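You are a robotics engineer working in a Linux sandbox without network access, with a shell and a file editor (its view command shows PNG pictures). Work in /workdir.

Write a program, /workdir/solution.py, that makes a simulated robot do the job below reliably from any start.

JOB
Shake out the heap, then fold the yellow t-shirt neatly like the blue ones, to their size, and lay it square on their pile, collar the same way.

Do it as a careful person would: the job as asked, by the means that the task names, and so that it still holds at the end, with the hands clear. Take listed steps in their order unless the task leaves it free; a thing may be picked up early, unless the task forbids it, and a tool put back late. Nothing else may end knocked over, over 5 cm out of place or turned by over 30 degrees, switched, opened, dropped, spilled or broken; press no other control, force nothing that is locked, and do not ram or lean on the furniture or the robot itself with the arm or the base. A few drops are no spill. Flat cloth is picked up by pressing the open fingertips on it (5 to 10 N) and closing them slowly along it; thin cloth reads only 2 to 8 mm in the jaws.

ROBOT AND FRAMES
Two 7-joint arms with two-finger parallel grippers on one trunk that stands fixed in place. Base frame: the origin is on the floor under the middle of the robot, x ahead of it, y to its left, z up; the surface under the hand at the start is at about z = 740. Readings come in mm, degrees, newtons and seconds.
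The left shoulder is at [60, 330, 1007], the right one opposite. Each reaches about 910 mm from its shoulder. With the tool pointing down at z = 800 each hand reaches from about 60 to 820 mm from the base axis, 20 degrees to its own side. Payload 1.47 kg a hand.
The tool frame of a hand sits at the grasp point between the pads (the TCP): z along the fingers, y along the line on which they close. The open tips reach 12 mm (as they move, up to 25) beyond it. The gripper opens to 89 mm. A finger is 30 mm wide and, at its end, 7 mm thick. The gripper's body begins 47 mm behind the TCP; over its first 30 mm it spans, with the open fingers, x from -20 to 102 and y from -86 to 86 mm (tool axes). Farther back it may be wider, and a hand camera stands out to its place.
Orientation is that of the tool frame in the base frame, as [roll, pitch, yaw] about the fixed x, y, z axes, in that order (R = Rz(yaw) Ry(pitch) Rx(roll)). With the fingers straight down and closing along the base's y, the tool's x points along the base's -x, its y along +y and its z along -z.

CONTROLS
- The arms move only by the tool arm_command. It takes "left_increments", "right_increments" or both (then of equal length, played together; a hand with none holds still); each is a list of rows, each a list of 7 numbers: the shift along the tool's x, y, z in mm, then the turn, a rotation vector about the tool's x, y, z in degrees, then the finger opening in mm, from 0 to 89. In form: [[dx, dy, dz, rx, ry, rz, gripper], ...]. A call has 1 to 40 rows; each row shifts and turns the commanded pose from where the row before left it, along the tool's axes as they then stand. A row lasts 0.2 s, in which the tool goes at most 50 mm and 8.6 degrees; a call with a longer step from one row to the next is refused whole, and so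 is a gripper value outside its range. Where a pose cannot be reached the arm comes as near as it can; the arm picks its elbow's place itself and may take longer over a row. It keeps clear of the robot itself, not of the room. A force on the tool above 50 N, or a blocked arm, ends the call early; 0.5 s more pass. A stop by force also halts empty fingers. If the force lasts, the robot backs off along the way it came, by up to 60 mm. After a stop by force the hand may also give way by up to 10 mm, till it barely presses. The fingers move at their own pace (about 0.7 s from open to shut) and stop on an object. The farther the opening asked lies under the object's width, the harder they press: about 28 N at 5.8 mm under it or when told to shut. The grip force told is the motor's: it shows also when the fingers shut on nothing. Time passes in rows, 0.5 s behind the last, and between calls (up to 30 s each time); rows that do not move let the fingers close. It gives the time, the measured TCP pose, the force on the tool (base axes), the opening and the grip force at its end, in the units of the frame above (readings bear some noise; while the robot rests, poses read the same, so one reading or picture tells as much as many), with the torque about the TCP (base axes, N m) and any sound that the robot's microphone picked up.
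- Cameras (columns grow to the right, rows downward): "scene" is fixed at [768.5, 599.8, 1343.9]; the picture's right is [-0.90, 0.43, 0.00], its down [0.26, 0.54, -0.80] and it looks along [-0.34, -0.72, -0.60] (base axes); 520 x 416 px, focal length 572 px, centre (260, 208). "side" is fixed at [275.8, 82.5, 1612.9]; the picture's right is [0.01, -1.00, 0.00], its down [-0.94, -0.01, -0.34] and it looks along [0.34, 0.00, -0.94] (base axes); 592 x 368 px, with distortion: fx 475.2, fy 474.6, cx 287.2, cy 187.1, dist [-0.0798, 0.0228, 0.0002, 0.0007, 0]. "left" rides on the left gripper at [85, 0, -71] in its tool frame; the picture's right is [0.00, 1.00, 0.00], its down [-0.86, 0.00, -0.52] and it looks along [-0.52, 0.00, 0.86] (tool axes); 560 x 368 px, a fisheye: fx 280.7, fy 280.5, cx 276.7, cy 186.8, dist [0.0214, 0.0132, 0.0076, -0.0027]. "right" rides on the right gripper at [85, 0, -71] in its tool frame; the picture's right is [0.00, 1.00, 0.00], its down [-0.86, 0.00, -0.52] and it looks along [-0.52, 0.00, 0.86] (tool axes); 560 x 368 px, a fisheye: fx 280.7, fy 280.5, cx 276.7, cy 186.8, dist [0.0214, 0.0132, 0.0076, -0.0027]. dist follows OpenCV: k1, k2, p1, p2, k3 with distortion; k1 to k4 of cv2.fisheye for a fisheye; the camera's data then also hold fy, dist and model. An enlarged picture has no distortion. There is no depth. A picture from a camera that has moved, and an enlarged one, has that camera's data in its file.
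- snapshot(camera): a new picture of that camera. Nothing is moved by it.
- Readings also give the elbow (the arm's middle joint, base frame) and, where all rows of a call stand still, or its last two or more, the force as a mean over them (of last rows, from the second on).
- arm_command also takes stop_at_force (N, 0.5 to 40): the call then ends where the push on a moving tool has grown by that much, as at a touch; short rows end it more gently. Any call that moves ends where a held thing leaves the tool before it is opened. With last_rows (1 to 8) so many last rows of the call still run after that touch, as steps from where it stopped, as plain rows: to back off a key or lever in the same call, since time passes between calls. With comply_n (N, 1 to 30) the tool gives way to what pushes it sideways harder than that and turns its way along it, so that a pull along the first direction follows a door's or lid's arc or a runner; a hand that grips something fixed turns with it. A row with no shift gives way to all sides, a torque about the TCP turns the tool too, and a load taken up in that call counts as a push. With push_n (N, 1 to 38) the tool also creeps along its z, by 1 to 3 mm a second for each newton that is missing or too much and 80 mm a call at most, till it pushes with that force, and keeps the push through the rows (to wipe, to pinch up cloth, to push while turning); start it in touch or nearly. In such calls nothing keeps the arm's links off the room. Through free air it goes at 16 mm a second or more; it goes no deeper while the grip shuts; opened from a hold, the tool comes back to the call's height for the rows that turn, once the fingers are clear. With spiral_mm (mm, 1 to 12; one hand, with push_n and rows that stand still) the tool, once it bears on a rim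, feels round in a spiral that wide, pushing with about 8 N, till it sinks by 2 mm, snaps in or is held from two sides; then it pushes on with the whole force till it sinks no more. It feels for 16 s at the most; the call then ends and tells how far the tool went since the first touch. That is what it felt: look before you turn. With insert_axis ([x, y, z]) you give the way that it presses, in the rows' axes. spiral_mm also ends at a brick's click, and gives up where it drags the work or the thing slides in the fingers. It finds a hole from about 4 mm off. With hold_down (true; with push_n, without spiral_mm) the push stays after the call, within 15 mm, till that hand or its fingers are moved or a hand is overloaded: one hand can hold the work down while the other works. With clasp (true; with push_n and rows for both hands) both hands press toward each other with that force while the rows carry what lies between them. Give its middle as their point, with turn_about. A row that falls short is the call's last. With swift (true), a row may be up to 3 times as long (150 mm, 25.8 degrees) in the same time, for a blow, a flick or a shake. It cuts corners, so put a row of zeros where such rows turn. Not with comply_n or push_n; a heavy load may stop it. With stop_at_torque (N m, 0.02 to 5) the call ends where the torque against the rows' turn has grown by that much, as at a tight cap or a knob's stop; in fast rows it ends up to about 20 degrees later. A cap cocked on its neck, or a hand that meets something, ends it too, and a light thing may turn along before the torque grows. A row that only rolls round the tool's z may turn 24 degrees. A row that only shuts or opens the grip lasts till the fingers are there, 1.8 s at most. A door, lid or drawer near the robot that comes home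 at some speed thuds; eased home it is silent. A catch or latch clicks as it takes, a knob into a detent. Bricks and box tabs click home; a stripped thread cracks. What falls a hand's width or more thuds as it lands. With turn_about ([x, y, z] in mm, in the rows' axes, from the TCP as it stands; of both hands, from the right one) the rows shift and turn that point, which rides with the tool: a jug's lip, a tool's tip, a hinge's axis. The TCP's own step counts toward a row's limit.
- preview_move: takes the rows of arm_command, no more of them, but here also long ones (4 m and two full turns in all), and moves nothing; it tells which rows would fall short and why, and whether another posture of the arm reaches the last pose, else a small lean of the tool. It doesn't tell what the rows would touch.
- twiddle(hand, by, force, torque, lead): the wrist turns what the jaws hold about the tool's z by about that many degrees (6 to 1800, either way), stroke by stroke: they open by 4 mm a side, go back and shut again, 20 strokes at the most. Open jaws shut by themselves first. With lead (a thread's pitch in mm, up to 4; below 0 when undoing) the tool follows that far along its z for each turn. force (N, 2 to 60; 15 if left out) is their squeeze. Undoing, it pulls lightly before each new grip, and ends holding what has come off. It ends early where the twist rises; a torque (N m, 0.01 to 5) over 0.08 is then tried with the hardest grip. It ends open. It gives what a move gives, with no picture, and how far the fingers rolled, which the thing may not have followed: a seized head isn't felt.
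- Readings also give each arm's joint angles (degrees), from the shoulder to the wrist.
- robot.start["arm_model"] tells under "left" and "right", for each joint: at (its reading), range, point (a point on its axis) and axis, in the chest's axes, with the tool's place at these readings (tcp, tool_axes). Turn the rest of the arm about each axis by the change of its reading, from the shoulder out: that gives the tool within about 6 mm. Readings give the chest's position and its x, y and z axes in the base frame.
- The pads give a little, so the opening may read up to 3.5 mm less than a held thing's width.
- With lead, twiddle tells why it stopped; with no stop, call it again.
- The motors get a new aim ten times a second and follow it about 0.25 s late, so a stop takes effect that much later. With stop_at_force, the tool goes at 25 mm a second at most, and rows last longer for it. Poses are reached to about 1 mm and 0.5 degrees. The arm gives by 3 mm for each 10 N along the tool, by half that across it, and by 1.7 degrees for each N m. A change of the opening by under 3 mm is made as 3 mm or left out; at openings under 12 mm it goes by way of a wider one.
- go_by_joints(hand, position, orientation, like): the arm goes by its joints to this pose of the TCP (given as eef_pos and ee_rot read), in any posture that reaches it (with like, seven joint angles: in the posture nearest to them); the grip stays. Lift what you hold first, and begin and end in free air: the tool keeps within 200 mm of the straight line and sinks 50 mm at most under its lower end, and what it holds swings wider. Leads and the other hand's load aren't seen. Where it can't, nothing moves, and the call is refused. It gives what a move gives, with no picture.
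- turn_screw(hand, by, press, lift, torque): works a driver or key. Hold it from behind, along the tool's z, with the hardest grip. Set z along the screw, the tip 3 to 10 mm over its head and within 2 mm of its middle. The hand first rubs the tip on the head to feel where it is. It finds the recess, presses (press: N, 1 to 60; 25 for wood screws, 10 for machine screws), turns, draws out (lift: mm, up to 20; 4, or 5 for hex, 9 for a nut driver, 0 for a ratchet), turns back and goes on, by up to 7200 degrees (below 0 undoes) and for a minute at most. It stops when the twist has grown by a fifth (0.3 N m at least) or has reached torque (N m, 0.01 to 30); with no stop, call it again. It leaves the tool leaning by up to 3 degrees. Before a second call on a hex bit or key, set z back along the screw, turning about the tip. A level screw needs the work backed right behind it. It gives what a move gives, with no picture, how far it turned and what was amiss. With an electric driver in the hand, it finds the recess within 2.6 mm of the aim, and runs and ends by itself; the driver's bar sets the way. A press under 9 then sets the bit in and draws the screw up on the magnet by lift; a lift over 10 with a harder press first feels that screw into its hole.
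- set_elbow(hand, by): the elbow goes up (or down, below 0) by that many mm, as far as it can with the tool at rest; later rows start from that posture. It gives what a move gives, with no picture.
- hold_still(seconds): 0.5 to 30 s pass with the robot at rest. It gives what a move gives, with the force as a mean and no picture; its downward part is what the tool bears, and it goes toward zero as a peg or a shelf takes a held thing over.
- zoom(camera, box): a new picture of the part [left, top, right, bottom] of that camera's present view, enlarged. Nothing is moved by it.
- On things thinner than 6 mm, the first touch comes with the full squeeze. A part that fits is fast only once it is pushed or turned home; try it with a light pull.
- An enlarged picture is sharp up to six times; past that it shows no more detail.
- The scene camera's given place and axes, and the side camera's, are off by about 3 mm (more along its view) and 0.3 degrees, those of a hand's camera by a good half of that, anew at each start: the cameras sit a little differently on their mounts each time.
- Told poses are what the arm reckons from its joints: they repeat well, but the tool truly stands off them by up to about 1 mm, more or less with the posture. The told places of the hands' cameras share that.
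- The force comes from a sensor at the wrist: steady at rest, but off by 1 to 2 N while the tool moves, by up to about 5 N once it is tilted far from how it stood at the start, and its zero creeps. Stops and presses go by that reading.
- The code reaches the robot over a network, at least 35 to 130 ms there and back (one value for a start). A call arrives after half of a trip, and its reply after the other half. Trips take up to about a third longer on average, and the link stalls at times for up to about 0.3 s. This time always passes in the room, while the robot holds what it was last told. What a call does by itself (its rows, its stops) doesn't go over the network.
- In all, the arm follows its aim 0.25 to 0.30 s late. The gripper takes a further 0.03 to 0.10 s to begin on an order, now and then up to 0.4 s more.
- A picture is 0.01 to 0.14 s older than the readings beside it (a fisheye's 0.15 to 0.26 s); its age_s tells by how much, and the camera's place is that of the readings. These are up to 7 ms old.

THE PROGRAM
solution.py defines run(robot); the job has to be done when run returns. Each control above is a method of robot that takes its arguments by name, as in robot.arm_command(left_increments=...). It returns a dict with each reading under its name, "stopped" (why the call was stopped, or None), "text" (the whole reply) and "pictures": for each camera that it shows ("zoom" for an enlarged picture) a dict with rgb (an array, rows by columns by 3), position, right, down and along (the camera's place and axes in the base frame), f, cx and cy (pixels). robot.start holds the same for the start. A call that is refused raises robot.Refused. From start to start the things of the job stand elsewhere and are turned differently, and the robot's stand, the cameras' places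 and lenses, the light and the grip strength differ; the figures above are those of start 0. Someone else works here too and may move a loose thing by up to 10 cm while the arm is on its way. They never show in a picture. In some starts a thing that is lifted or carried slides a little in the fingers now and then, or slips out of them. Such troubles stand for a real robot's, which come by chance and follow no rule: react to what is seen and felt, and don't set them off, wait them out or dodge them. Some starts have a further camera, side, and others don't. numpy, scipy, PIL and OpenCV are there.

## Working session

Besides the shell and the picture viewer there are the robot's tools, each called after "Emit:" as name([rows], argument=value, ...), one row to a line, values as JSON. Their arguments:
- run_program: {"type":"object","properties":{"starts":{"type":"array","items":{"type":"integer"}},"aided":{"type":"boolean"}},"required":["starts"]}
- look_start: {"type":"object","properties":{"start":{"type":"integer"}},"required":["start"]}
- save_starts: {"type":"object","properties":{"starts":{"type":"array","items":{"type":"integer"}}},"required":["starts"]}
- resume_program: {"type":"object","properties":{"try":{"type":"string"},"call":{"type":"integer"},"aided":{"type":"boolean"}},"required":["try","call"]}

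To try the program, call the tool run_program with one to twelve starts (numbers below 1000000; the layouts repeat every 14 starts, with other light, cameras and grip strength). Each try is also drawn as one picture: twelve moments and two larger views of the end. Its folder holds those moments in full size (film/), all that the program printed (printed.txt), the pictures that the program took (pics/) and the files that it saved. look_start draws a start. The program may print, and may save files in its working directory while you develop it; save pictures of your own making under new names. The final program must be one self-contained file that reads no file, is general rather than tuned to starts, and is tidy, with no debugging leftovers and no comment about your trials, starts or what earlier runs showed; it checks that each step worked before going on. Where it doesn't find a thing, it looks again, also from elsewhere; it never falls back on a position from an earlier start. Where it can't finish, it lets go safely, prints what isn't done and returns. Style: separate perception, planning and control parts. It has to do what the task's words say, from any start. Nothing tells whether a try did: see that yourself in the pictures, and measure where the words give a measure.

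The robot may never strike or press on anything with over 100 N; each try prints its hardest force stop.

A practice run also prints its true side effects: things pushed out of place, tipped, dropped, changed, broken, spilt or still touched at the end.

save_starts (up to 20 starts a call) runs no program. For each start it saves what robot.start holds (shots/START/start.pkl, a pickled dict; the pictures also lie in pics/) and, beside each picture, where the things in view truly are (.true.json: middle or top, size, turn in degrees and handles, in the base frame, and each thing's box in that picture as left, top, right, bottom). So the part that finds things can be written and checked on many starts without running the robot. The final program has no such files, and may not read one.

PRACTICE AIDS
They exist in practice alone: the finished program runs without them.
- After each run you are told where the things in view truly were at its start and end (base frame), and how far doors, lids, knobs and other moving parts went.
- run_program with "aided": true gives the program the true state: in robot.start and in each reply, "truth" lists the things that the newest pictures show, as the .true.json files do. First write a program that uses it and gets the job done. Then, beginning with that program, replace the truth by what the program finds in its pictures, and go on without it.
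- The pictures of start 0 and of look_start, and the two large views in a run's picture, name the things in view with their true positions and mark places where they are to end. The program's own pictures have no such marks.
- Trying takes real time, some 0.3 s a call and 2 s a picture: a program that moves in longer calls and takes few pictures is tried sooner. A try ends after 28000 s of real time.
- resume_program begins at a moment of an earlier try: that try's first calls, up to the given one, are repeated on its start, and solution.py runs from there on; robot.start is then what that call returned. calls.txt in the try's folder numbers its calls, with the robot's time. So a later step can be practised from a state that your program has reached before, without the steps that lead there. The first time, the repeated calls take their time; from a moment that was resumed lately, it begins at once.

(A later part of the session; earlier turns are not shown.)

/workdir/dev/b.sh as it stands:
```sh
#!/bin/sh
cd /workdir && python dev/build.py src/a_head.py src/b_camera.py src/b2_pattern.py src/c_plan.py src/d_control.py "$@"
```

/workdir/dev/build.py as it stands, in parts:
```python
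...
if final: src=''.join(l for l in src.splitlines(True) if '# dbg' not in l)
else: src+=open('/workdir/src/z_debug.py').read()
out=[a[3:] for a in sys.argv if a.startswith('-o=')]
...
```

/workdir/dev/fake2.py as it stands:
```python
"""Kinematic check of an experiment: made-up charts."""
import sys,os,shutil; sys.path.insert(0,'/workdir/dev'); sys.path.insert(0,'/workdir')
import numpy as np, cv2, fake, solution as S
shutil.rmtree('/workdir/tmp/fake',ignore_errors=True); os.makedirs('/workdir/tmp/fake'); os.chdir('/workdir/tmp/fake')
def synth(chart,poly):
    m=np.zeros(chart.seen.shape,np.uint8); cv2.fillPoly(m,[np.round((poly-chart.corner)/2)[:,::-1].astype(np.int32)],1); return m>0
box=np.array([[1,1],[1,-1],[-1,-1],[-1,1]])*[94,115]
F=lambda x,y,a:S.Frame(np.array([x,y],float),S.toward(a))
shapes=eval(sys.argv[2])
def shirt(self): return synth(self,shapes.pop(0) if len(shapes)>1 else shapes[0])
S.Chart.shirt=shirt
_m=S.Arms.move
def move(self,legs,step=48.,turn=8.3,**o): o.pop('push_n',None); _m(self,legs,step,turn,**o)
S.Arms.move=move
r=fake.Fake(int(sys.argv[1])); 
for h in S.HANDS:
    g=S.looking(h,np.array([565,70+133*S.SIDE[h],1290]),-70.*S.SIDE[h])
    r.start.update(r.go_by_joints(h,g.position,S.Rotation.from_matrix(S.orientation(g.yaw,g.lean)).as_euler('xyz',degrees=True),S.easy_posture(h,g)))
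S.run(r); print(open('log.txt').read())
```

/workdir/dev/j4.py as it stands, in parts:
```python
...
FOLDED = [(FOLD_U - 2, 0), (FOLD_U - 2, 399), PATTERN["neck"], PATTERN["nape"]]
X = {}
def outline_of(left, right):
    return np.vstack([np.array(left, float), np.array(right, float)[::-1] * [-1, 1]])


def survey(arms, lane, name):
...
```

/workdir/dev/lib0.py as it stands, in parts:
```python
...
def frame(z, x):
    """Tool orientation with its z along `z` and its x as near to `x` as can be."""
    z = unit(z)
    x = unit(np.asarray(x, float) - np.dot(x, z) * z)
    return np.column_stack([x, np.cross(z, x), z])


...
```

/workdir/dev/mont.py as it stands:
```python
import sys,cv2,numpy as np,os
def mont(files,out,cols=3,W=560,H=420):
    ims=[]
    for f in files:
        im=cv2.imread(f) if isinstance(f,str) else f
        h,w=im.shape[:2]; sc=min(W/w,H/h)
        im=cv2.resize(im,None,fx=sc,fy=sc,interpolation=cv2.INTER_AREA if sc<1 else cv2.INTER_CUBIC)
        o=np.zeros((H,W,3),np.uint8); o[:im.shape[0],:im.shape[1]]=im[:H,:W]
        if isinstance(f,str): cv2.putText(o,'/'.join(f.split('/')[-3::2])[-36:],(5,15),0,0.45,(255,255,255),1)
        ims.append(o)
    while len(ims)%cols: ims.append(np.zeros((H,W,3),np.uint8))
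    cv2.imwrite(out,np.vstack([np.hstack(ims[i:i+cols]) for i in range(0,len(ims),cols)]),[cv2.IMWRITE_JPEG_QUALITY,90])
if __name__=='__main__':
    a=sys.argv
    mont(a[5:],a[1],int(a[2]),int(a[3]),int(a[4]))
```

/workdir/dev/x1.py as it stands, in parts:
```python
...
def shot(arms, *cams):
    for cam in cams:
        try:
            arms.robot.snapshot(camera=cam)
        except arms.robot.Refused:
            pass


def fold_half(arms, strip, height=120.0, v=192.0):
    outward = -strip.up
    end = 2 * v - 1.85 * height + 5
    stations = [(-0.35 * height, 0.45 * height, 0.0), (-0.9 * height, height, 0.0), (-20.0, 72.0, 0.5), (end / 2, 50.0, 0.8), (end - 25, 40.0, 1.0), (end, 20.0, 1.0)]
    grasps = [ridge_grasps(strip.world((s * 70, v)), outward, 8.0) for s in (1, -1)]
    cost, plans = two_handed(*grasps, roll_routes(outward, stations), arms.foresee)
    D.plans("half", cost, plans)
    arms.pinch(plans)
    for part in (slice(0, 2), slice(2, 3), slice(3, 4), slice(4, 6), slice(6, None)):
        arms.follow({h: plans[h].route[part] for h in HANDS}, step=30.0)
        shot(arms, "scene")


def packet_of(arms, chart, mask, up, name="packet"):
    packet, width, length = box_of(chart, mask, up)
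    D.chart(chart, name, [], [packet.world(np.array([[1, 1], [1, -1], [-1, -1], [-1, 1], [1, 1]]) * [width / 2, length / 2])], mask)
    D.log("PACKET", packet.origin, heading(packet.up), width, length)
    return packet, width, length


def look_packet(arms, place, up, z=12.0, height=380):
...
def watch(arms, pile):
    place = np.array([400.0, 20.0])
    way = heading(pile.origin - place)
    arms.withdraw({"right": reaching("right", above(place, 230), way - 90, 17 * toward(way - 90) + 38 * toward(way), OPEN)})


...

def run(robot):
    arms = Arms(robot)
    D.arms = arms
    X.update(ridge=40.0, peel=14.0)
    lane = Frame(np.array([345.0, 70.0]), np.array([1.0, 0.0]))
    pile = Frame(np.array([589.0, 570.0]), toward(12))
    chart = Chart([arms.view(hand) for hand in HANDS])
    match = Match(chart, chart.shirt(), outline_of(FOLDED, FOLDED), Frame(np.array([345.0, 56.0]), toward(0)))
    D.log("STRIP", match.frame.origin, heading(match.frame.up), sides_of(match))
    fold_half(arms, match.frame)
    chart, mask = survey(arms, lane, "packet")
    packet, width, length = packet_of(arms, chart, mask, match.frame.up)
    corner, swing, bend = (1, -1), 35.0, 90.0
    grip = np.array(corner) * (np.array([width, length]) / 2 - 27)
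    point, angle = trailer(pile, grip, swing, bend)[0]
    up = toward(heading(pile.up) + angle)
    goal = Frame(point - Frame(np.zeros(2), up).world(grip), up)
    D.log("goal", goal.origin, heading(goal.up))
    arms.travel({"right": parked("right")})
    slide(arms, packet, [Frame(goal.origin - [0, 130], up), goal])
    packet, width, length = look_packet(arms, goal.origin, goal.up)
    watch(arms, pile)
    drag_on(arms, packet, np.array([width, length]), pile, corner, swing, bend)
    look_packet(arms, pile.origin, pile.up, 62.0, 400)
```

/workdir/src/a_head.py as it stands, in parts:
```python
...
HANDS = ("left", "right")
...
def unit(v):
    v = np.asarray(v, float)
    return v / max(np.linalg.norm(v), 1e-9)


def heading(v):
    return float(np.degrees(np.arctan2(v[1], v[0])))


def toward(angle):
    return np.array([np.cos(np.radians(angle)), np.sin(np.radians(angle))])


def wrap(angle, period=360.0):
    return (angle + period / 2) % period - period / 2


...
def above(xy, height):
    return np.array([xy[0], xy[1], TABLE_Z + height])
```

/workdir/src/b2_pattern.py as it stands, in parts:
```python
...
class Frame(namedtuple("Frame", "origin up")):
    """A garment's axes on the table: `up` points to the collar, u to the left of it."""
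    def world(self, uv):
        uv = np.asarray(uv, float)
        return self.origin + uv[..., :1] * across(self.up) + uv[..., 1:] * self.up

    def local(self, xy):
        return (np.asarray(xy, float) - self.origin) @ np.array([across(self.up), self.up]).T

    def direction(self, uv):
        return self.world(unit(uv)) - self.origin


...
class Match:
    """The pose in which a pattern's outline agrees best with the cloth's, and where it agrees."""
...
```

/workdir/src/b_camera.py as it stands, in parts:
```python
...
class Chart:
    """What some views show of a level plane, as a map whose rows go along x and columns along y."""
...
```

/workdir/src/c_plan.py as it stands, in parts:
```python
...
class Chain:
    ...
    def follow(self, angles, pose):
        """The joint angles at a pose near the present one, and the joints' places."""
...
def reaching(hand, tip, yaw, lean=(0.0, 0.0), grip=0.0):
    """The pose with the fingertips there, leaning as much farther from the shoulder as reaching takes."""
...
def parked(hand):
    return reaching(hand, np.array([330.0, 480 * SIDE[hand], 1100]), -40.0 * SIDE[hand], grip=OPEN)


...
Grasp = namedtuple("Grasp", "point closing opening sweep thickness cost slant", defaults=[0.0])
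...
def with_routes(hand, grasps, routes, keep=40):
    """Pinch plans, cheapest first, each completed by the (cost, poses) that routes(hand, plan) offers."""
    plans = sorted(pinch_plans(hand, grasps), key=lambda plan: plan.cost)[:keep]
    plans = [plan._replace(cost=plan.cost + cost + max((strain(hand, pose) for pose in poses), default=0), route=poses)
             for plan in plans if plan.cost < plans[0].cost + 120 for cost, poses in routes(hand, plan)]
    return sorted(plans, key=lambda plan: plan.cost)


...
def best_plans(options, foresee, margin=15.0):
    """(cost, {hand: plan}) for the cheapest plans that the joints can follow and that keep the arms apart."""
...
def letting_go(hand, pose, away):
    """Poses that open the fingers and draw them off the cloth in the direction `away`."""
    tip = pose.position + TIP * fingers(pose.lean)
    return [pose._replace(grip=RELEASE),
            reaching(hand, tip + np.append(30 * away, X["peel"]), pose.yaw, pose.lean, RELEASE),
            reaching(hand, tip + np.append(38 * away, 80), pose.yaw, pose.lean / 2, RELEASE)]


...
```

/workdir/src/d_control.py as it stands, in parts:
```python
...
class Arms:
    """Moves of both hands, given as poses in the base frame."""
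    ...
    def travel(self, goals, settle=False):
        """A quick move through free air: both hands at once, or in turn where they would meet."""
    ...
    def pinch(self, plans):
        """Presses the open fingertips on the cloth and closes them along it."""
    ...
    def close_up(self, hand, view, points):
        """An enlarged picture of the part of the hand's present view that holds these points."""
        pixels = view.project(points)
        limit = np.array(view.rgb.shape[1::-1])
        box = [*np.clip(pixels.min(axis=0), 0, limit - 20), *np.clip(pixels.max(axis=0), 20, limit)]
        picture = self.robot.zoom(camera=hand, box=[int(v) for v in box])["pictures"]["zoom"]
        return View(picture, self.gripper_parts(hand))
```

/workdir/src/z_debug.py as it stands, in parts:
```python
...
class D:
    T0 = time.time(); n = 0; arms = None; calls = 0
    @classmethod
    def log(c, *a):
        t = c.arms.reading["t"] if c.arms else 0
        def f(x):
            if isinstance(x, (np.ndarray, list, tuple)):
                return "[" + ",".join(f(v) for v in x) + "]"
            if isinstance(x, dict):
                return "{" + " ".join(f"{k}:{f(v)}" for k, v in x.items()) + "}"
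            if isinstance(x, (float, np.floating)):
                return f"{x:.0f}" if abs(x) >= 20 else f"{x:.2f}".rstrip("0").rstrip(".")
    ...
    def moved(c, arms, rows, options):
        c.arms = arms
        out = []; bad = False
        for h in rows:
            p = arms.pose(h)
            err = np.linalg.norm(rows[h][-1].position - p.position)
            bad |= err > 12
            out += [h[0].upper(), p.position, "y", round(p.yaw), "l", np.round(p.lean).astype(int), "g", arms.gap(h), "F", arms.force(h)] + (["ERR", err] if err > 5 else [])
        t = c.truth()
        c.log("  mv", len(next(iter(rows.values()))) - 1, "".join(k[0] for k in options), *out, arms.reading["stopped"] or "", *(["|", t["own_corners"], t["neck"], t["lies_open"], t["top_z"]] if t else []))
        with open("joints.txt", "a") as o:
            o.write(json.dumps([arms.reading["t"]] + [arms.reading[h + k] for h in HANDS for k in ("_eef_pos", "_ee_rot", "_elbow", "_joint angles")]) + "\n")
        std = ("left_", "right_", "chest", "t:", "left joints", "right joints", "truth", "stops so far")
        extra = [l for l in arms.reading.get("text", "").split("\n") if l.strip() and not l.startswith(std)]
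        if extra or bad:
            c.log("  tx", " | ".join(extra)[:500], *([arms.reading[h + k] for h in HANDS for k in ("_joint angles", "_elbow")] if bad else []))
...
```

```bash
cd /workdir; cut -c1-250 runs/015_start3/log.txt; ls runs/015_start3/pics | grep png | tr '\n' ' '; python dev/mont.py tmp/m1.jpg 4 480 400 $(ls runs/015_start3/pics/*_scene.png | tail -7 | head -6) $(ls runs/015_start3/pics/*_zoom.png | tail -9)
```

```text
 159.3  1290s STRIP [343,56] -0.36 [[92,93,91,90,92,89],[-90,-93,-93,-90,-92,-91]]
 159.3  1297s costs [56]
 159.3  1297s PLAN half 56 left at [556,124] closing 0 sweep 1 open 40 yaw 90 lean [0,-20] cost 42 end lean [8,-32]
 159.3  1297s PLAN half 56 right at [555,-15.59] closing 0 sweep 1 open 40 yaw 90 lean [0,0] cost 8.4 end lean [18,0]
 169.3  1310s   mv 9 s L [536,153,835] y 90 l [0,-20] g 40 F [-0.3,0.2,0.1] R [535,-12.8,834] y 90 l [0,0] g 40 F [0.8,-0.2,-0.1]  | [[347,105,742],[349,7,742],[682,90,741],[677,39,745]] [760,56,748] 0.53 768
 170.5  1316s   mv 3  L [537,132,778] y 90 l [0,-20] g 40 F [-0.2,0.2,0.3] R [535,-12.8,774] y 90 l [0,0] g 40 F [0.7,-0.1,0.2]  | [[347,105,742],[349,7,742],[682,90,741],[677,39,745]] [760,56,748] 0.53 768
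 172.7  1345s   mv 8 p L [557,128,772] y 90 l [0,-20] g 3.2 F [-2.2,-0.4,7.4] ERR 5.73 R [556,-10.9,769] y 90 l [0,1] g 7.2 F [-1.7,-0.2,6.9] ERR 6.58  | [[379,113,742],[380,7,742],[682,90,741],[677,39,746]] [760,56,748] 0.5 770
 174.6  1375s   mv 7  L [664,135,878] y 90 l [0,-20] g 3.2 F [0.1,-0.1,-0.1] ERR 5.41 R [664,-19.4,880] y 90 l [0,0] g 6.4 F [0.4,0,-0.3] ERR 5.78  | [[554,104,742],[555,4,742],[687,90,741],[684,38,748]] [772,53,748] 0.3 872
 176.8  1417s   mv 4  L [574,138,830] y 90 l [4,-26] g 3.2 F [-0.1,-0.2,0.1] R [572,-19.4,832] y 90 l [8,0] g 6.4 F [0.5,0.1,0.3] ERR 5.12  | [[553,104,742],[555,4,742],[685,90,741],[681,38,746]] [769,55,747] 0.3 827
 178.4  1441s   mv 4  L [470,140,807] y 90 l [6,-29] g 3.2 F [0.1,-0.1,0.2] R [466,-18.3,810] y 90 l [14,0] g 6.4 F [0.6,-0.1,0.2]  | [[484,98,741],[490,5,742],[596,92,741],[592,40,746]] [679,60,747] 0.29 806
 180.1  1471s   mv 5  L [386,141,778] y 90 l [8,-32] g 3.2 F [0.8,-0.3,3.1] R [380,-18.2,781] y 90 l [17,0] g 6.4 F [0.3,0.1,0.6]  | [[420,98,741],[423,6,741],[515,93,741],[511,40,746]] [596,66,744] 0.29 779
 182.4  1495s   mv 6  L [349,135,860] y 89 l [4,-16] g 24 F [-0.5,0.2,0.1] R [346,-17.8,862] y 90 l [9,0] g 24 F [0.6,-0.1,0.1]  | [[423,97,741],[423,6,741],[516,92,741],[512,40,747]] [597,65,745] 0.29 780
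 186.3  1503s   mv 0 j L [544,260,1198] y -70 l [6,-16] g 24 F [0.1,-0.1,0.1]  | [[423,97,741],[423,6,741],[516,92,741],[512,40,747]] [597,65,745] 0.29 780
 189.1  1507s   mv 0 j R [544,-120,1196] y 70 l [6,16] g 24 F [0.8,0.2,0.3]  | [[423,97,741],[423,6,741],[516,92,741],[512,40,747]] [597,65,745] 0.29 780
 190.6  1510s   mv 2 s L [544,260,1197] y -70 l [6,-16] g 89 F [-0.1,0.1,0.3] R [544,-120,1198] y 70 l [6,16] g 88 F [0.4,0,0.4]  | [[423,97,741],[423,6,741],[516,92,741],[512,40,747]] [597,65,745] 0.29 780
 190.6  1516s PACKET [486,56] 1.15 190 232
 190.6  1516s goal [808,325] -23
 193.0  1519s   mv 4 s R [331,-480,1125] y 40 l [0,0] g 88 F [0.5,-0.4,0.3]  | [[423,97,741],[423,6,741],[516,92,741],[512,40,747]] [597,65,745] 0.29 780
 195.1  1523s   mv 4 s L [488,56,835] y -89 l [0,0] g 80 F [-0.2,0.1,0.4]  | [[423,97,741],[423,6,741],[516,92,741],[512,40,747]] [597,65,745] 0.29 780
 197.1  1542s   mv 3  L [488,56,767] y -89 l [0,0] g 80 F [0.4,0.6,1.6]  | [[423,97,741],[423,6,741],[516,92,741],[512,40,745]] [598,66,744] 0.29 780
 198.4  1556s   mv 4 p L [488,56,766] y -89 l [0,0] g 80 F [0.4,0.7,2.8]  | [[423,97,741],[423,6,741],[516,92,741],[512,40,744]] [598,65,744] 0.29 780
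 198.4  1556s pressed at 10.5
 203.0  1608s   mv 20 p L [801,326,774] y -113 l [12,0] g 80 F [-0.4,-0.3,2.2] ERR 8.99  | [[771,376,741],[714,303,741],[841,308,741],[805,272,748]] [885,234,743] 0.31 779
 204.1  1623s   mv 2  L [801,326,853] y -113 l [12,0] g 80 F [-0.3,0.4,0.8]  | [[771,376,741],[714,303,741],[841,308,741],[805,272,748]] [885,234,743] 0.31 779
 207.0  1630s   mv 0 j L [747,325,1027] y -1 l [17,0] g 80 F [0.1,0.4,0.4]  | [[771,376,741],[714,303,741],[841,308,741],[805,272,748]] [885,234,743] 0.31 779
 207.9  1631s   mv 2 s L [747,326,1027] y 0 l [17,0] g 89 F [-0.1,0.4,0.6]  | [[771,376,741],[714,303,741],[841,308,741],[805,272,748]] [885,234,743] 0.31 779
 207.9  1635s PACKET [800,300] -40 196 230
 211.2  1637s   mv 0 j R [389,8,989] y -19 l [28,30] g 88 F [0.1,0.1,0.2]  | [[771,376,741],[714,303,741],[841,308,741],[805,272,748]] [885,234,743] 0.31 779
 212.1  1638s   mv 2 s R [388,7.9,988] y -19 l [28,30] g 88 F [0.3,0.3,0.5]  | [[771,376,741],[714,303,741],[841,308,741],[805,272,748]] [885,234,743] 0.31 779
 212.1  1638s PLAN drag 5.5 left at [778,411] closing -85 sweep 1 open 54 yaw 5 lean [11,-6] cost 5.5 end lean [25,-16]
 213.3  1639s   mv 3 s L [764,444,836] y 5 l [11,-7] g 54 F [0.3,-0.6,1.9]  | [[771,376,741],[714,303,741],[841,308,741],[805,272,748]] [885,234,743] 0.31 779
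 214.5  1643s   mv 3  L [773,439,773] y 5 l [11,-7] g 54 F [-0.2,0.2,0.4]  | [[772,376,741],[714,303,741],[841,308,741],[805,272,748]] [885,234,744] 0.31 778
 216.7  1659s   mv 8 p L [779,414,773] y 5 l [11,-6] g 7.2 F [-0.4,1.8,5.9]  | [[775,371,741],[714,303,741],[841,307,741],[805,271,748]] [885,233,743] 0.3 778
 218.6  1669s   mv 6  L [739,433,846] y 22 l [11,-28] g 4 F [-0.1,0,0]  | [[746,391,741],[705,306,742],[828,343,741],[801,299,747]] [888,285,744] 0.29 836
 220.0  1680s   mv 3  L [697,513,845] y 22 l [11,-28] g 4 F [0.1,0.2,0.3] ERR 5.04  | [[728,455,741],[680,382,742],[793,423,741],[768,378,747]] [856,372,743] 0.29 835
 221.5  1693s   mv 4  L [642,618,845] y 22 l [11,-28] g 4 F [0.4,-0.2,0.2]  | [[741,512,756],[663,458,747],[753,517,756],[732,474,762]] [811,487,746] 0.29 835
 223.8  1716s   mv 8  L [477,628,824] y 57 l [25,-17] g 4 F [0.6,0.4,2.2]  | [[651,619,799],[671,528,759],[653,631,799],[662,582,802]] [701,639,773] 0.28 820
 226.1  1728s   mv 6  L [451,646,906] y 57 l [12,-9] g 24 F [-0.2,0.4,-0.3]  | [[651,619,798],[671,528,758],[654,631,798],[663,582,802]] [701,639,770] 0.28 820
 227.7  1731s   mv 0 j L [534,545,1047] y 24 l [15,7] g 24 F [0.4,0.4,0.9]  | [[651,619,798],[671,528,758],[654,631,798],[663,582,802]] [701,639,770] 0.28 820
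 229.2  1732s   mv 2 s L [534,544,1047] y 24 l [16,7] g 89 F [-0.3,0.3,0.4]  | [[651,619,798],[671,528,758],[654,631,798],[663,582,802]] [701,639,770] 0.28 820
 229.2  1735s PACKET [601,585] 27 195 192
106_left.png 107_right.png 113_scene.png 115_scene.png 117_scene.png 119_scene.png 121_scene.png 125_left.png 126_right.png 127_zoom.png 134_right.png 139_left.png 140_zoom.png 148_right.png 149_zoom.png 151_right.png 152_zoom.png 154_right.png 155_zoom.png 157_right.png 158_zoom.png 160_right.png 161_zoom.png 165_left.png 166_zoom.png 
```

View /workdir/tmp/m1.jpg

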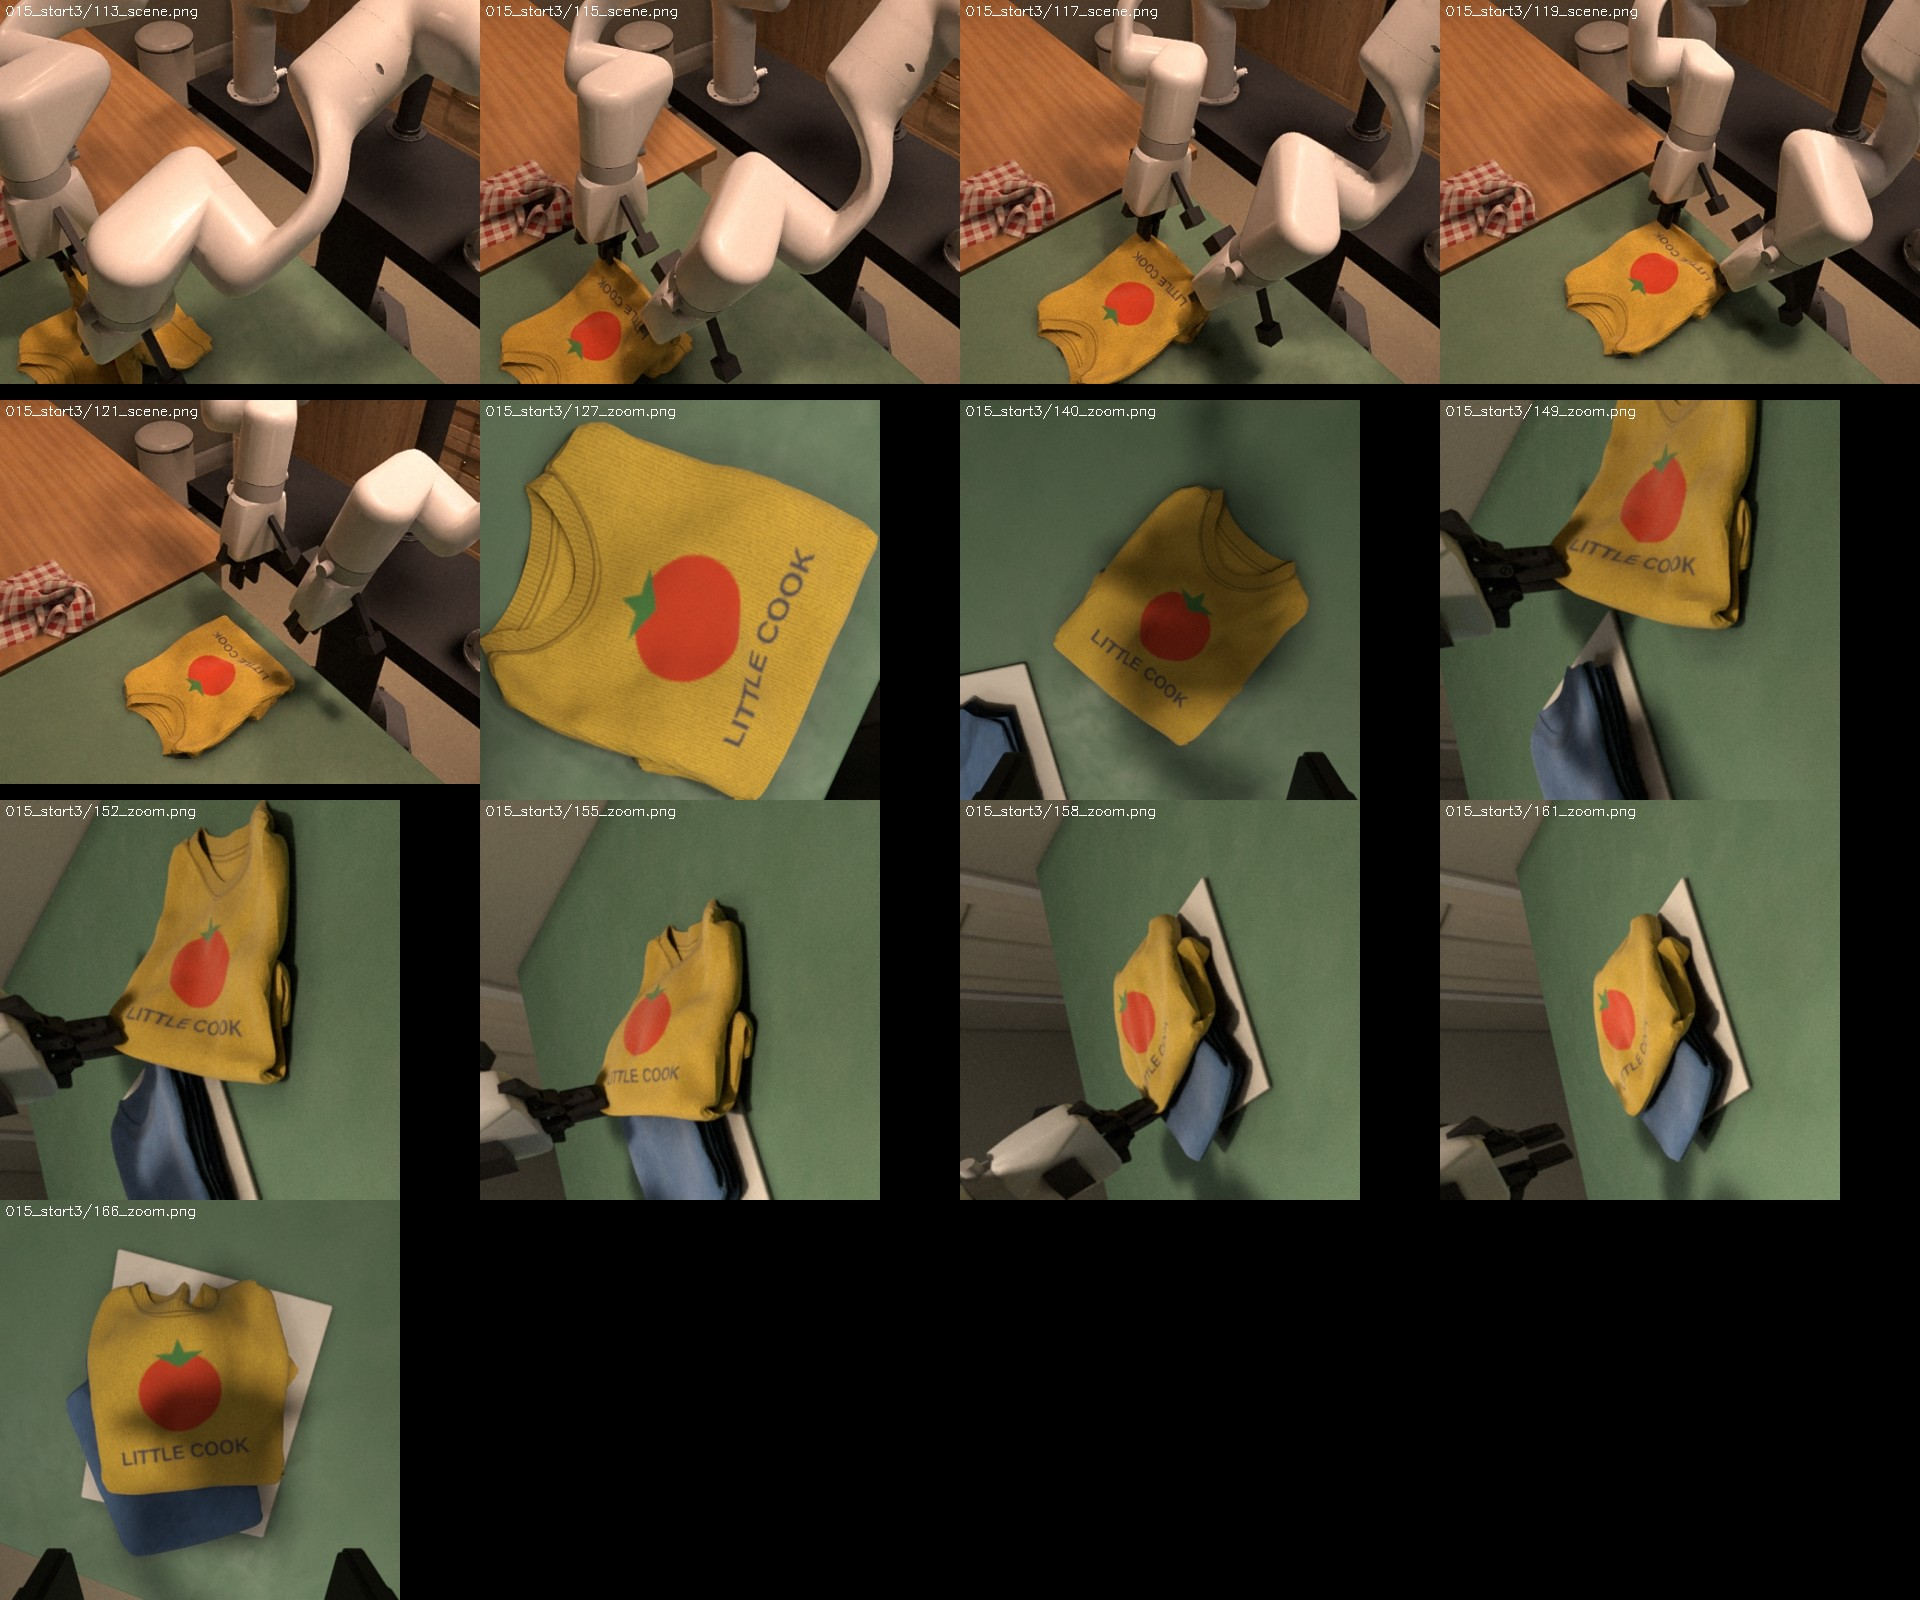

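```bash
cd /workdir && python - <<'E'
p='src/z_debug.py'; s=open(p).read()
s=s.replace('''t["lies_open"], t["top_z"]] if t else []))''','''t["lies_open"], t["top_z"]] if t else []), *c.blues())''')
s=s.replace('''    @classmethod
    def moved(''','''    seen_blue = None
    @classmethod
    def blues(c):
        th = c.arms.reading.get("truth") or []
        th = th["things"] if isinstance(th, dict) else th
        b = [[*t["centre"][:2], t["yaw"] + 90] for t in th if "blue" in t["name"]]
        if b and b != c.seen_blue:
            c.seen_blue = b
            return ["BLUE", b]
        return []
    @classmethod
    def moved(''')
open(p,'w').write(s)
s=open('dev/x1.py').read()
s=s[:s.index('def run(robot)')]
s=s.replace('def fold_half(arms, strip, height=120.0, v=192.0):','def fold_half(arms, strip, stations, v=192.0):')
s=s.replace('''    end = 2 * v - 1.85 * height + 5
    stations = [(-0.35 * height, 0.45 * height, 0.0), (-0.9 * height, height, 0.0), (-20.0, 72.0, 0.5), (end / 2, 50.0, 0.8), (end - 25, 40.0, 1.0), (end, 20.0, 1.0)]
''','')
s+='''
def hang_on(arms, packet, size, pile, corner=(1, -1), depth=38.0):
    hand = "left"
    tip = packet.world(np.array(corner) * size / 2)
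    inward = unit(-packet.direction(corner))
    grip = packet.local(tip + depth * inward)
    hang = np.linalg.norm(size) - depth - 15
    tail = unit(packet.origin - packet.world(grip))
    goal, back = pile.world(grip), unit(pile.origin - pile.world(grip))
    grasps = [Grasp(tip + depth * inward, inward, depth + 16, 1.0, 8.0, 0.0, 7.0)]
    turn = wrap(heading(pile.up) - heading(packet.up))

    def routes(hand, plan):
        p, yaw = plan.grasp.point, plan.shut.yaw
        for tilt in (30, 20, 10):
            poses = [reaching(hand, above(p + 0.15 * hang * tail, 0.5 * hang), yaw, plan.shut.lean),
                     reaching(hand, above(p + 0.6 * hang * tail, hang + 85), yaw)]
            poses += [reaching(hand, above(goal + along * back, 50 + rise), yaw + turn, share * tilt * back) for along, rise, share in (
                (hang + 25, hang + 35, 0), (hang + 15, hang - 5, 0), (0.8 * hang, 0.85 * hang, 0.2), (0.48 * hang, 0.6 * hang, 0.5), (0.18 * hang, 0.33 * hang, 0.8), (0, 36, 1), (0, 24, 1))]
            yield 30 - tilt, poses + letting_go(hand, poses[-1], -back)
    cost, plans = best_plans({hand: with_routes(hand, grasps, routes)}, arms.foresee)
    D.plans("hang", cost, plans)
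    route = plans[hand].route
    arms.pinch(plans)
    cuts = [0, 2, 3, 5, 7, 9, 12]
    for a, b in zip(cuts, cuts[1:]):
        arms.follow({hand: route[a:b]}, step=32.0)
        if b == 2:
            shot(arms, "scene")
            watch(arms, pile)
        else:
            peek(arms, pile.origin, 120 + (b < 6) * 160)


def peek(arms, place, top=100):
    view = arms.view("right")
    arms.close_up("right", view, [above(place + 200 * toward(a), z) for a in range(0, 360, 45) for z in (0, top)])


def run(robot):
    arms = Arms(robot)
    D.arms = arms
    X.update(ridge=40.0, peel=14.0)
    lane = Frame(np.array([345.0, 70.0]), np.array([1.0, 0.0]))
    pile = Frame(np.array([589.0, 570.0]), toward(12))
    chart = Chart([arms.view(hand) for hand in HANDS])
    match = Match(chart, chart.shirt(), outline_of(FOLDED, FOLDED), Frame(np.array([345.0, 56.0]), toward(0)))
    fold_half(arms, match.frame, [(-45, 58, 0), (-118, 132, 0), (20, 132, 0.3), (100, 115, 0.6), (145, 60, 0.9), (160, 22, 1)])
    chart, mask = survey(arms, lane, "packet")
    packet, width, length = packet_of(arms, chart, mask, match.frame.up)
    arms.travel({"right": parked("right")})
    hang_on(arms, packet, np.array([width, length]), pile)
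    look_packet(arms, pile.origin, pile.up, 62.0, 400)
'''
open('dev/x2.py','w').write(s)
E
dev/b.sh dev/j4.py dev/x2.py && python dev/fake2.py 3 "[F(345,56,0).world(S.whole(S.FOLDED)),F(480,56,0).world(box)]" | cut -c1-150 | tail -22; cat > dev/last.sh <<'E'
#!/bin/sh
# last.sh run cols : log and the pictures of a resumed try
r=runs/$1; cut -c1-${3:-240} $r/log.txt | sed 's/ERR [0-9.]* //g' | grep -v ' mv 0 j\| mv [0-9] s '
python dev/mont.py tmp/m1.jpg ${2:-4} 440 380 $(ls $r/pics/*_scene.png $r/pics/*_zoom.png 2>/dev/null | sort)
E
chmod +x dev/last.sh
```

```text
  17.2     5s   mv 6  L [357,134,866] y 90 l [4,-16] g 24 F [0,0,0] R [355,-15.51,867] y 90 l [9,0] g 24 F [0,0,0] 
  19.2     5s   mv 0 j L [544,260,1197] y -70 l [6,-16] g 24 F [0,0,0] 
  21.2     5s   mv 0 j R [544,-120,1197] y 70 l [6,16] g 24 F [0,0,0] 
  22.1     5s   mv 2 s L [544,260,1197] y -70 l [6,-16] g 89 F [0,0,0] R [544,-120,1197] y 70 l [6,16] g 89 F [0,0,0] 
  22.1     6s PACKET [480,56] -0 188 232
  23.4     6s   mv 4 s R [330,-480,1125] y 40 l [0,0] g 89 F [0,0,0] 
  23.4     6s PLAN hang 5.5 left at [391,123] closing -45 sweep 1 open 54 yaw 45 lean [-2,-12] cost 5.5 end lean [27,-13]
  25.3     6s   mv 7 s L [374,158,832] y 45 l [-2,-12] g 54 F [0,0,0] 
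  26.4     6s   mv 3  L [372,146,773] y 45 l [-2,-12] g 54 F [0,0,0] 
  28.5     6s   mv 8  L [391,127,773] y 45 l [-2,-12] g 2.4 F [0,0,0] 
  31.4     6s   mv 12  L [509,34,1096] y 45 l [0,0] g 2.4 F [0,0,0] 
  33.4     6s   mv 0 j R [389,7.87,989] y -19 l [28,30] g 89 F [0,0,0] 
  34.3     6s   mv 2 s R [389,7.87,989] y -19 l [28,30] g 89 F [0,0,0] 
  38.2     6s   mv 17  L [726,501,1094] y 57 l [17,4] g 2.4 F [0,0,0] 
  39.7     6s   mv 5  L [664,535,1024] y 57 l [5,-3] g 2.4 F [0,0,0] 
  41.8     6s   mv 8  L [519,603,894] y 57 l [22,-10] g 2.4 F [0,0,0] 
  43.1     6s   mv 4  L [477,622,836] y 57 l [27,-13] g 2.4 F [0,0,0] 
  44.8     6s   mv 6  L [448,636,918] y 57 l [14,-6] g 24 F [0,0,0] 
  46.8     6s   mv 0 j L [534,545,1047] y 24 l [15,7] g 24 F [0,0,0] 
  47.7     6s   mv 2 s L [534,545,1047] y 24 l [15,7] g 89 F [0,0,0] 
  47.7     6s PACKET [480,56] 0 188 232
```

Emit:
resume_program(try="014_start3", call=82, aided=true)

```text
start 3: the program ran to its end; ended at 217 s after 48 calls; force stops 0; side effects: none; picture: runs/016_start3/film.png
truly, at the start (base frame, mm): yellow t-shirt middle [555.0, 148.0, 775.0], its own corners (two of the hem, then the upper outer ends) [[562.0, 192.0, 741.0], [582.0, 142.0, 742.0], [564.0, 32.0, 741.0], [497.0, 188.0, 741.0]], the middle of its top edge [554.0, 118.0, 796.0], 18% lying open; folded blue t-shirt middle [589.0, 570.0, 779.0], turned -78.0 degrees; folded blue t-shirt middle [600.0, 582.0, 758.0], turned -80.0 degrees; white laundry board middle [594.0, 575.0, 744.0], turned -79.0 degrees; napkin middle [619.0, -275.0, 753.0], its own corners [[577.0, -243.0, 741.0], [625.0, -181.0, 743.0], [789.0, -253.0, 741.0], [544.0, -397.0, 741.0]], 41% lying open
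truly, at the end (base frame, mm): yellow t-shirt middle [612.0, 553.0, 798.0], its own corners (two of the hem, then the upper outer ends) [[638.0, 608.0, 791.0], [682.0, 462.0, 745.0], [721.0, 454.0, 742.0], [641.0, 537.0, 796.0]], the middle of its top edge [704.0, 562.0, 791.0], 33% lying open; folded blue t-shirt middle [589.0, 570.0, 779.0], turned -78.0 degrees; folded blue t-shirt middle [600.0, 582.0, 758.0], turned -80.0 degrees; white laundry board middle [594.0, 575.0, 744.0], turned -79.0 degrees; napkin middle [619.0, -275.0, 753.0], its own corners [[577.0, -243.0, 741.0], [625.0, -181.0, 743.0], [789.0, -253.0, 741.0], [544.0, -397.0, 741.0]], 41% lying open
```

```bash
cd /workdir && dev/last.sh 016_start3
```

```text
 159.3     9s costs [55]
 159.3     9s PLAN half 55 left at [556,124] closing 0 sweep 1 open 40 yaw 90 lean [0,-20] cost 41 end lean [8,-32]
 159.3     9s PLAN half 55 right at [555,-15.66] closing 0 sweep 1 open 40 yaw 90 lean [0,0] cost 8.4 end lean [18,0]
 169.4    21s   mv 3  L [536,133,778] y 90 l [0,-20] g 40 F [-0.1,0.1,0.2] R [535,-12.9,774] y 90 l [0,0] g 40 F [0.7,-0.2,0.2]  | [[347,105,742],[349,7,742],[682,90,741],[677,39,745]] [760,56,748] 0.53 768
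 171.6    38s   mv 8 p L [557,128,772] y 90 l [0,-20] g 7.2 F [-2.5,-0.3,7.4] R [556,-11.2,769] y 90 l [0,0] g 6.4 F [-1.6,0.1,7.2]  | [[378,112,742],[378,6,742],[683,90,741],[677,39,746]] [760,55,747] 0.5 769 BLUE [[589,5
 173.6    57s   mv 7  L [675,135,890] y 90 l [0,-20] g 3.6 F [-0.5,-0.1,-0.3] R [673,-19.9,892] y 90 l [0,0] g 3.6 F [0.5,0.2,-0.2]  | [[577,97,742],[570,1,742],[690,89,741],[687,37,748]] [777,54,749] 0.28 881
 175.9    76s   mv 5  L [537,137,892] y 90 l [2,-24] g 3.6 F [0,0,-0.1] R [533,-19,892] y 89 l [5,0] g 3.6 F [0.6,0.2,0.2]  | [[543,96,742],[518,4,742],[597,86,741],[590,33,748]] [684,52,747] 0.23 884
 177.2    88s   mv 3  L [455,139,874] y 89 l [4,-27] g 3.6 F [0.3,-0.1,-0.1] R [451,-17.7,875] y 89 l [10,0] g 3.2 F [0.4,-0.5,-0.2]  | [[496,95,741],[481,0,742],[545,87,741],[537,34,747]] [629,54,746] 0.25 867
 178.9   107s   mv 5  L [394,142,781] y 89 l [8,-32] g 3.6 F [0.5,0.4,2.5] R [388,-17.7,781] y 89 l [18,0] g 3.2 F [0.3,0.1,0.6]  | [[491,96,741],[480,0,741],[534,86,743],[521,32,749]] [607,52,744] 0.3 777
 181.7   121s   mv 6  L [357,136,863] y 90 l [4,-16] g 24 F [0.1,-0.2,0.2] R [353,-16.3,862] y 90 l [9,0] g 24 F [0.4,-0.4,0.6]  | [[491,96,741],[480,0,741],[535,86,742],[522,33,748]] [608,52,744] 0.31 779
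 189.2   135s PACKET [495,53] -2.49 193 235
 190.9   137s PLAN hang 5.5 left at [407,126] closing -47 sweep 1 open 54 yaw 43 lean [-3,-12] cost 5.5 end lean [27,-13]
 194.2   148s   mv 3  L [389,150,774] y 43 l [-2,-12] g 54 F [-0.2,0.2,1.3]  | [[491,96,741],[480,0,741],[535,86,743],[522,33,748]] [608,53,744] 0.31 779
 196.4   175s   mv 8 p L [408,129,773] y 43 l [-2,-12] g 7.6 F [-0.9,1.8,5.6]  | [[491,94,741],[480,0,741],[535,86,742],[522,33,748]] [607,54,743] 0.3 779
 199.4   206s   mv 12  L [524,29,1098] y 42 l [0,0] g 7.2 F [0.1,-0.1,-0.5]  | [[550,89,904],[489,19,790],[528,0,741],[544,21,896]] [566,60,851] 0.14 1090
 206.4   268s   mv 16  L [730,498,1100] y 57 l [17,4] g 7.2 F [-0.2,0.1,0.1]  | [[742,582,915],[702,511,791],[744,470,741],[754,516,899]] [760,566,860] 0.13 1093 BLUE [[589,570,12],[600,582,10]]
 208.2   288s   mv 5  L [667,532,1028] y 57 l [5,-3] g 7.2 F [-0.1,0,-0.4]  | [[674,584,829],[694,477,751],[737,459,741],[698,516,827]] [714,562,781] 0.15 1020
 211.0   327s   mv 8  L [520,603,895] y 57 l [22,-10] g 4.8 F [0.1,-0.2,-0.1]  | [[652,594,791],[695,477,750],[730,455,741],[664,527,798]] [715,553,768] 0.28 887
 212.5   356s   mv 4  L [477,624,835] y 57 l [27,-13] g 4.8 F [0.3,0.3,1]  | [[638,609,791],[682,462,745],[720,454,743],[641,537,797]] [704,562,791] 0.33 833
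 214.8   373s   mv 6  L [448,637,917] y 57 l [14,-7] g 24 F [-0.3,0.3,0.4]  | [[638,608,791],[682,462,745],[721,454,742],[641,537,796]] [704,562,791] 0.33 836
 217.4   382s PACKET [613,556] 11 207 243
```

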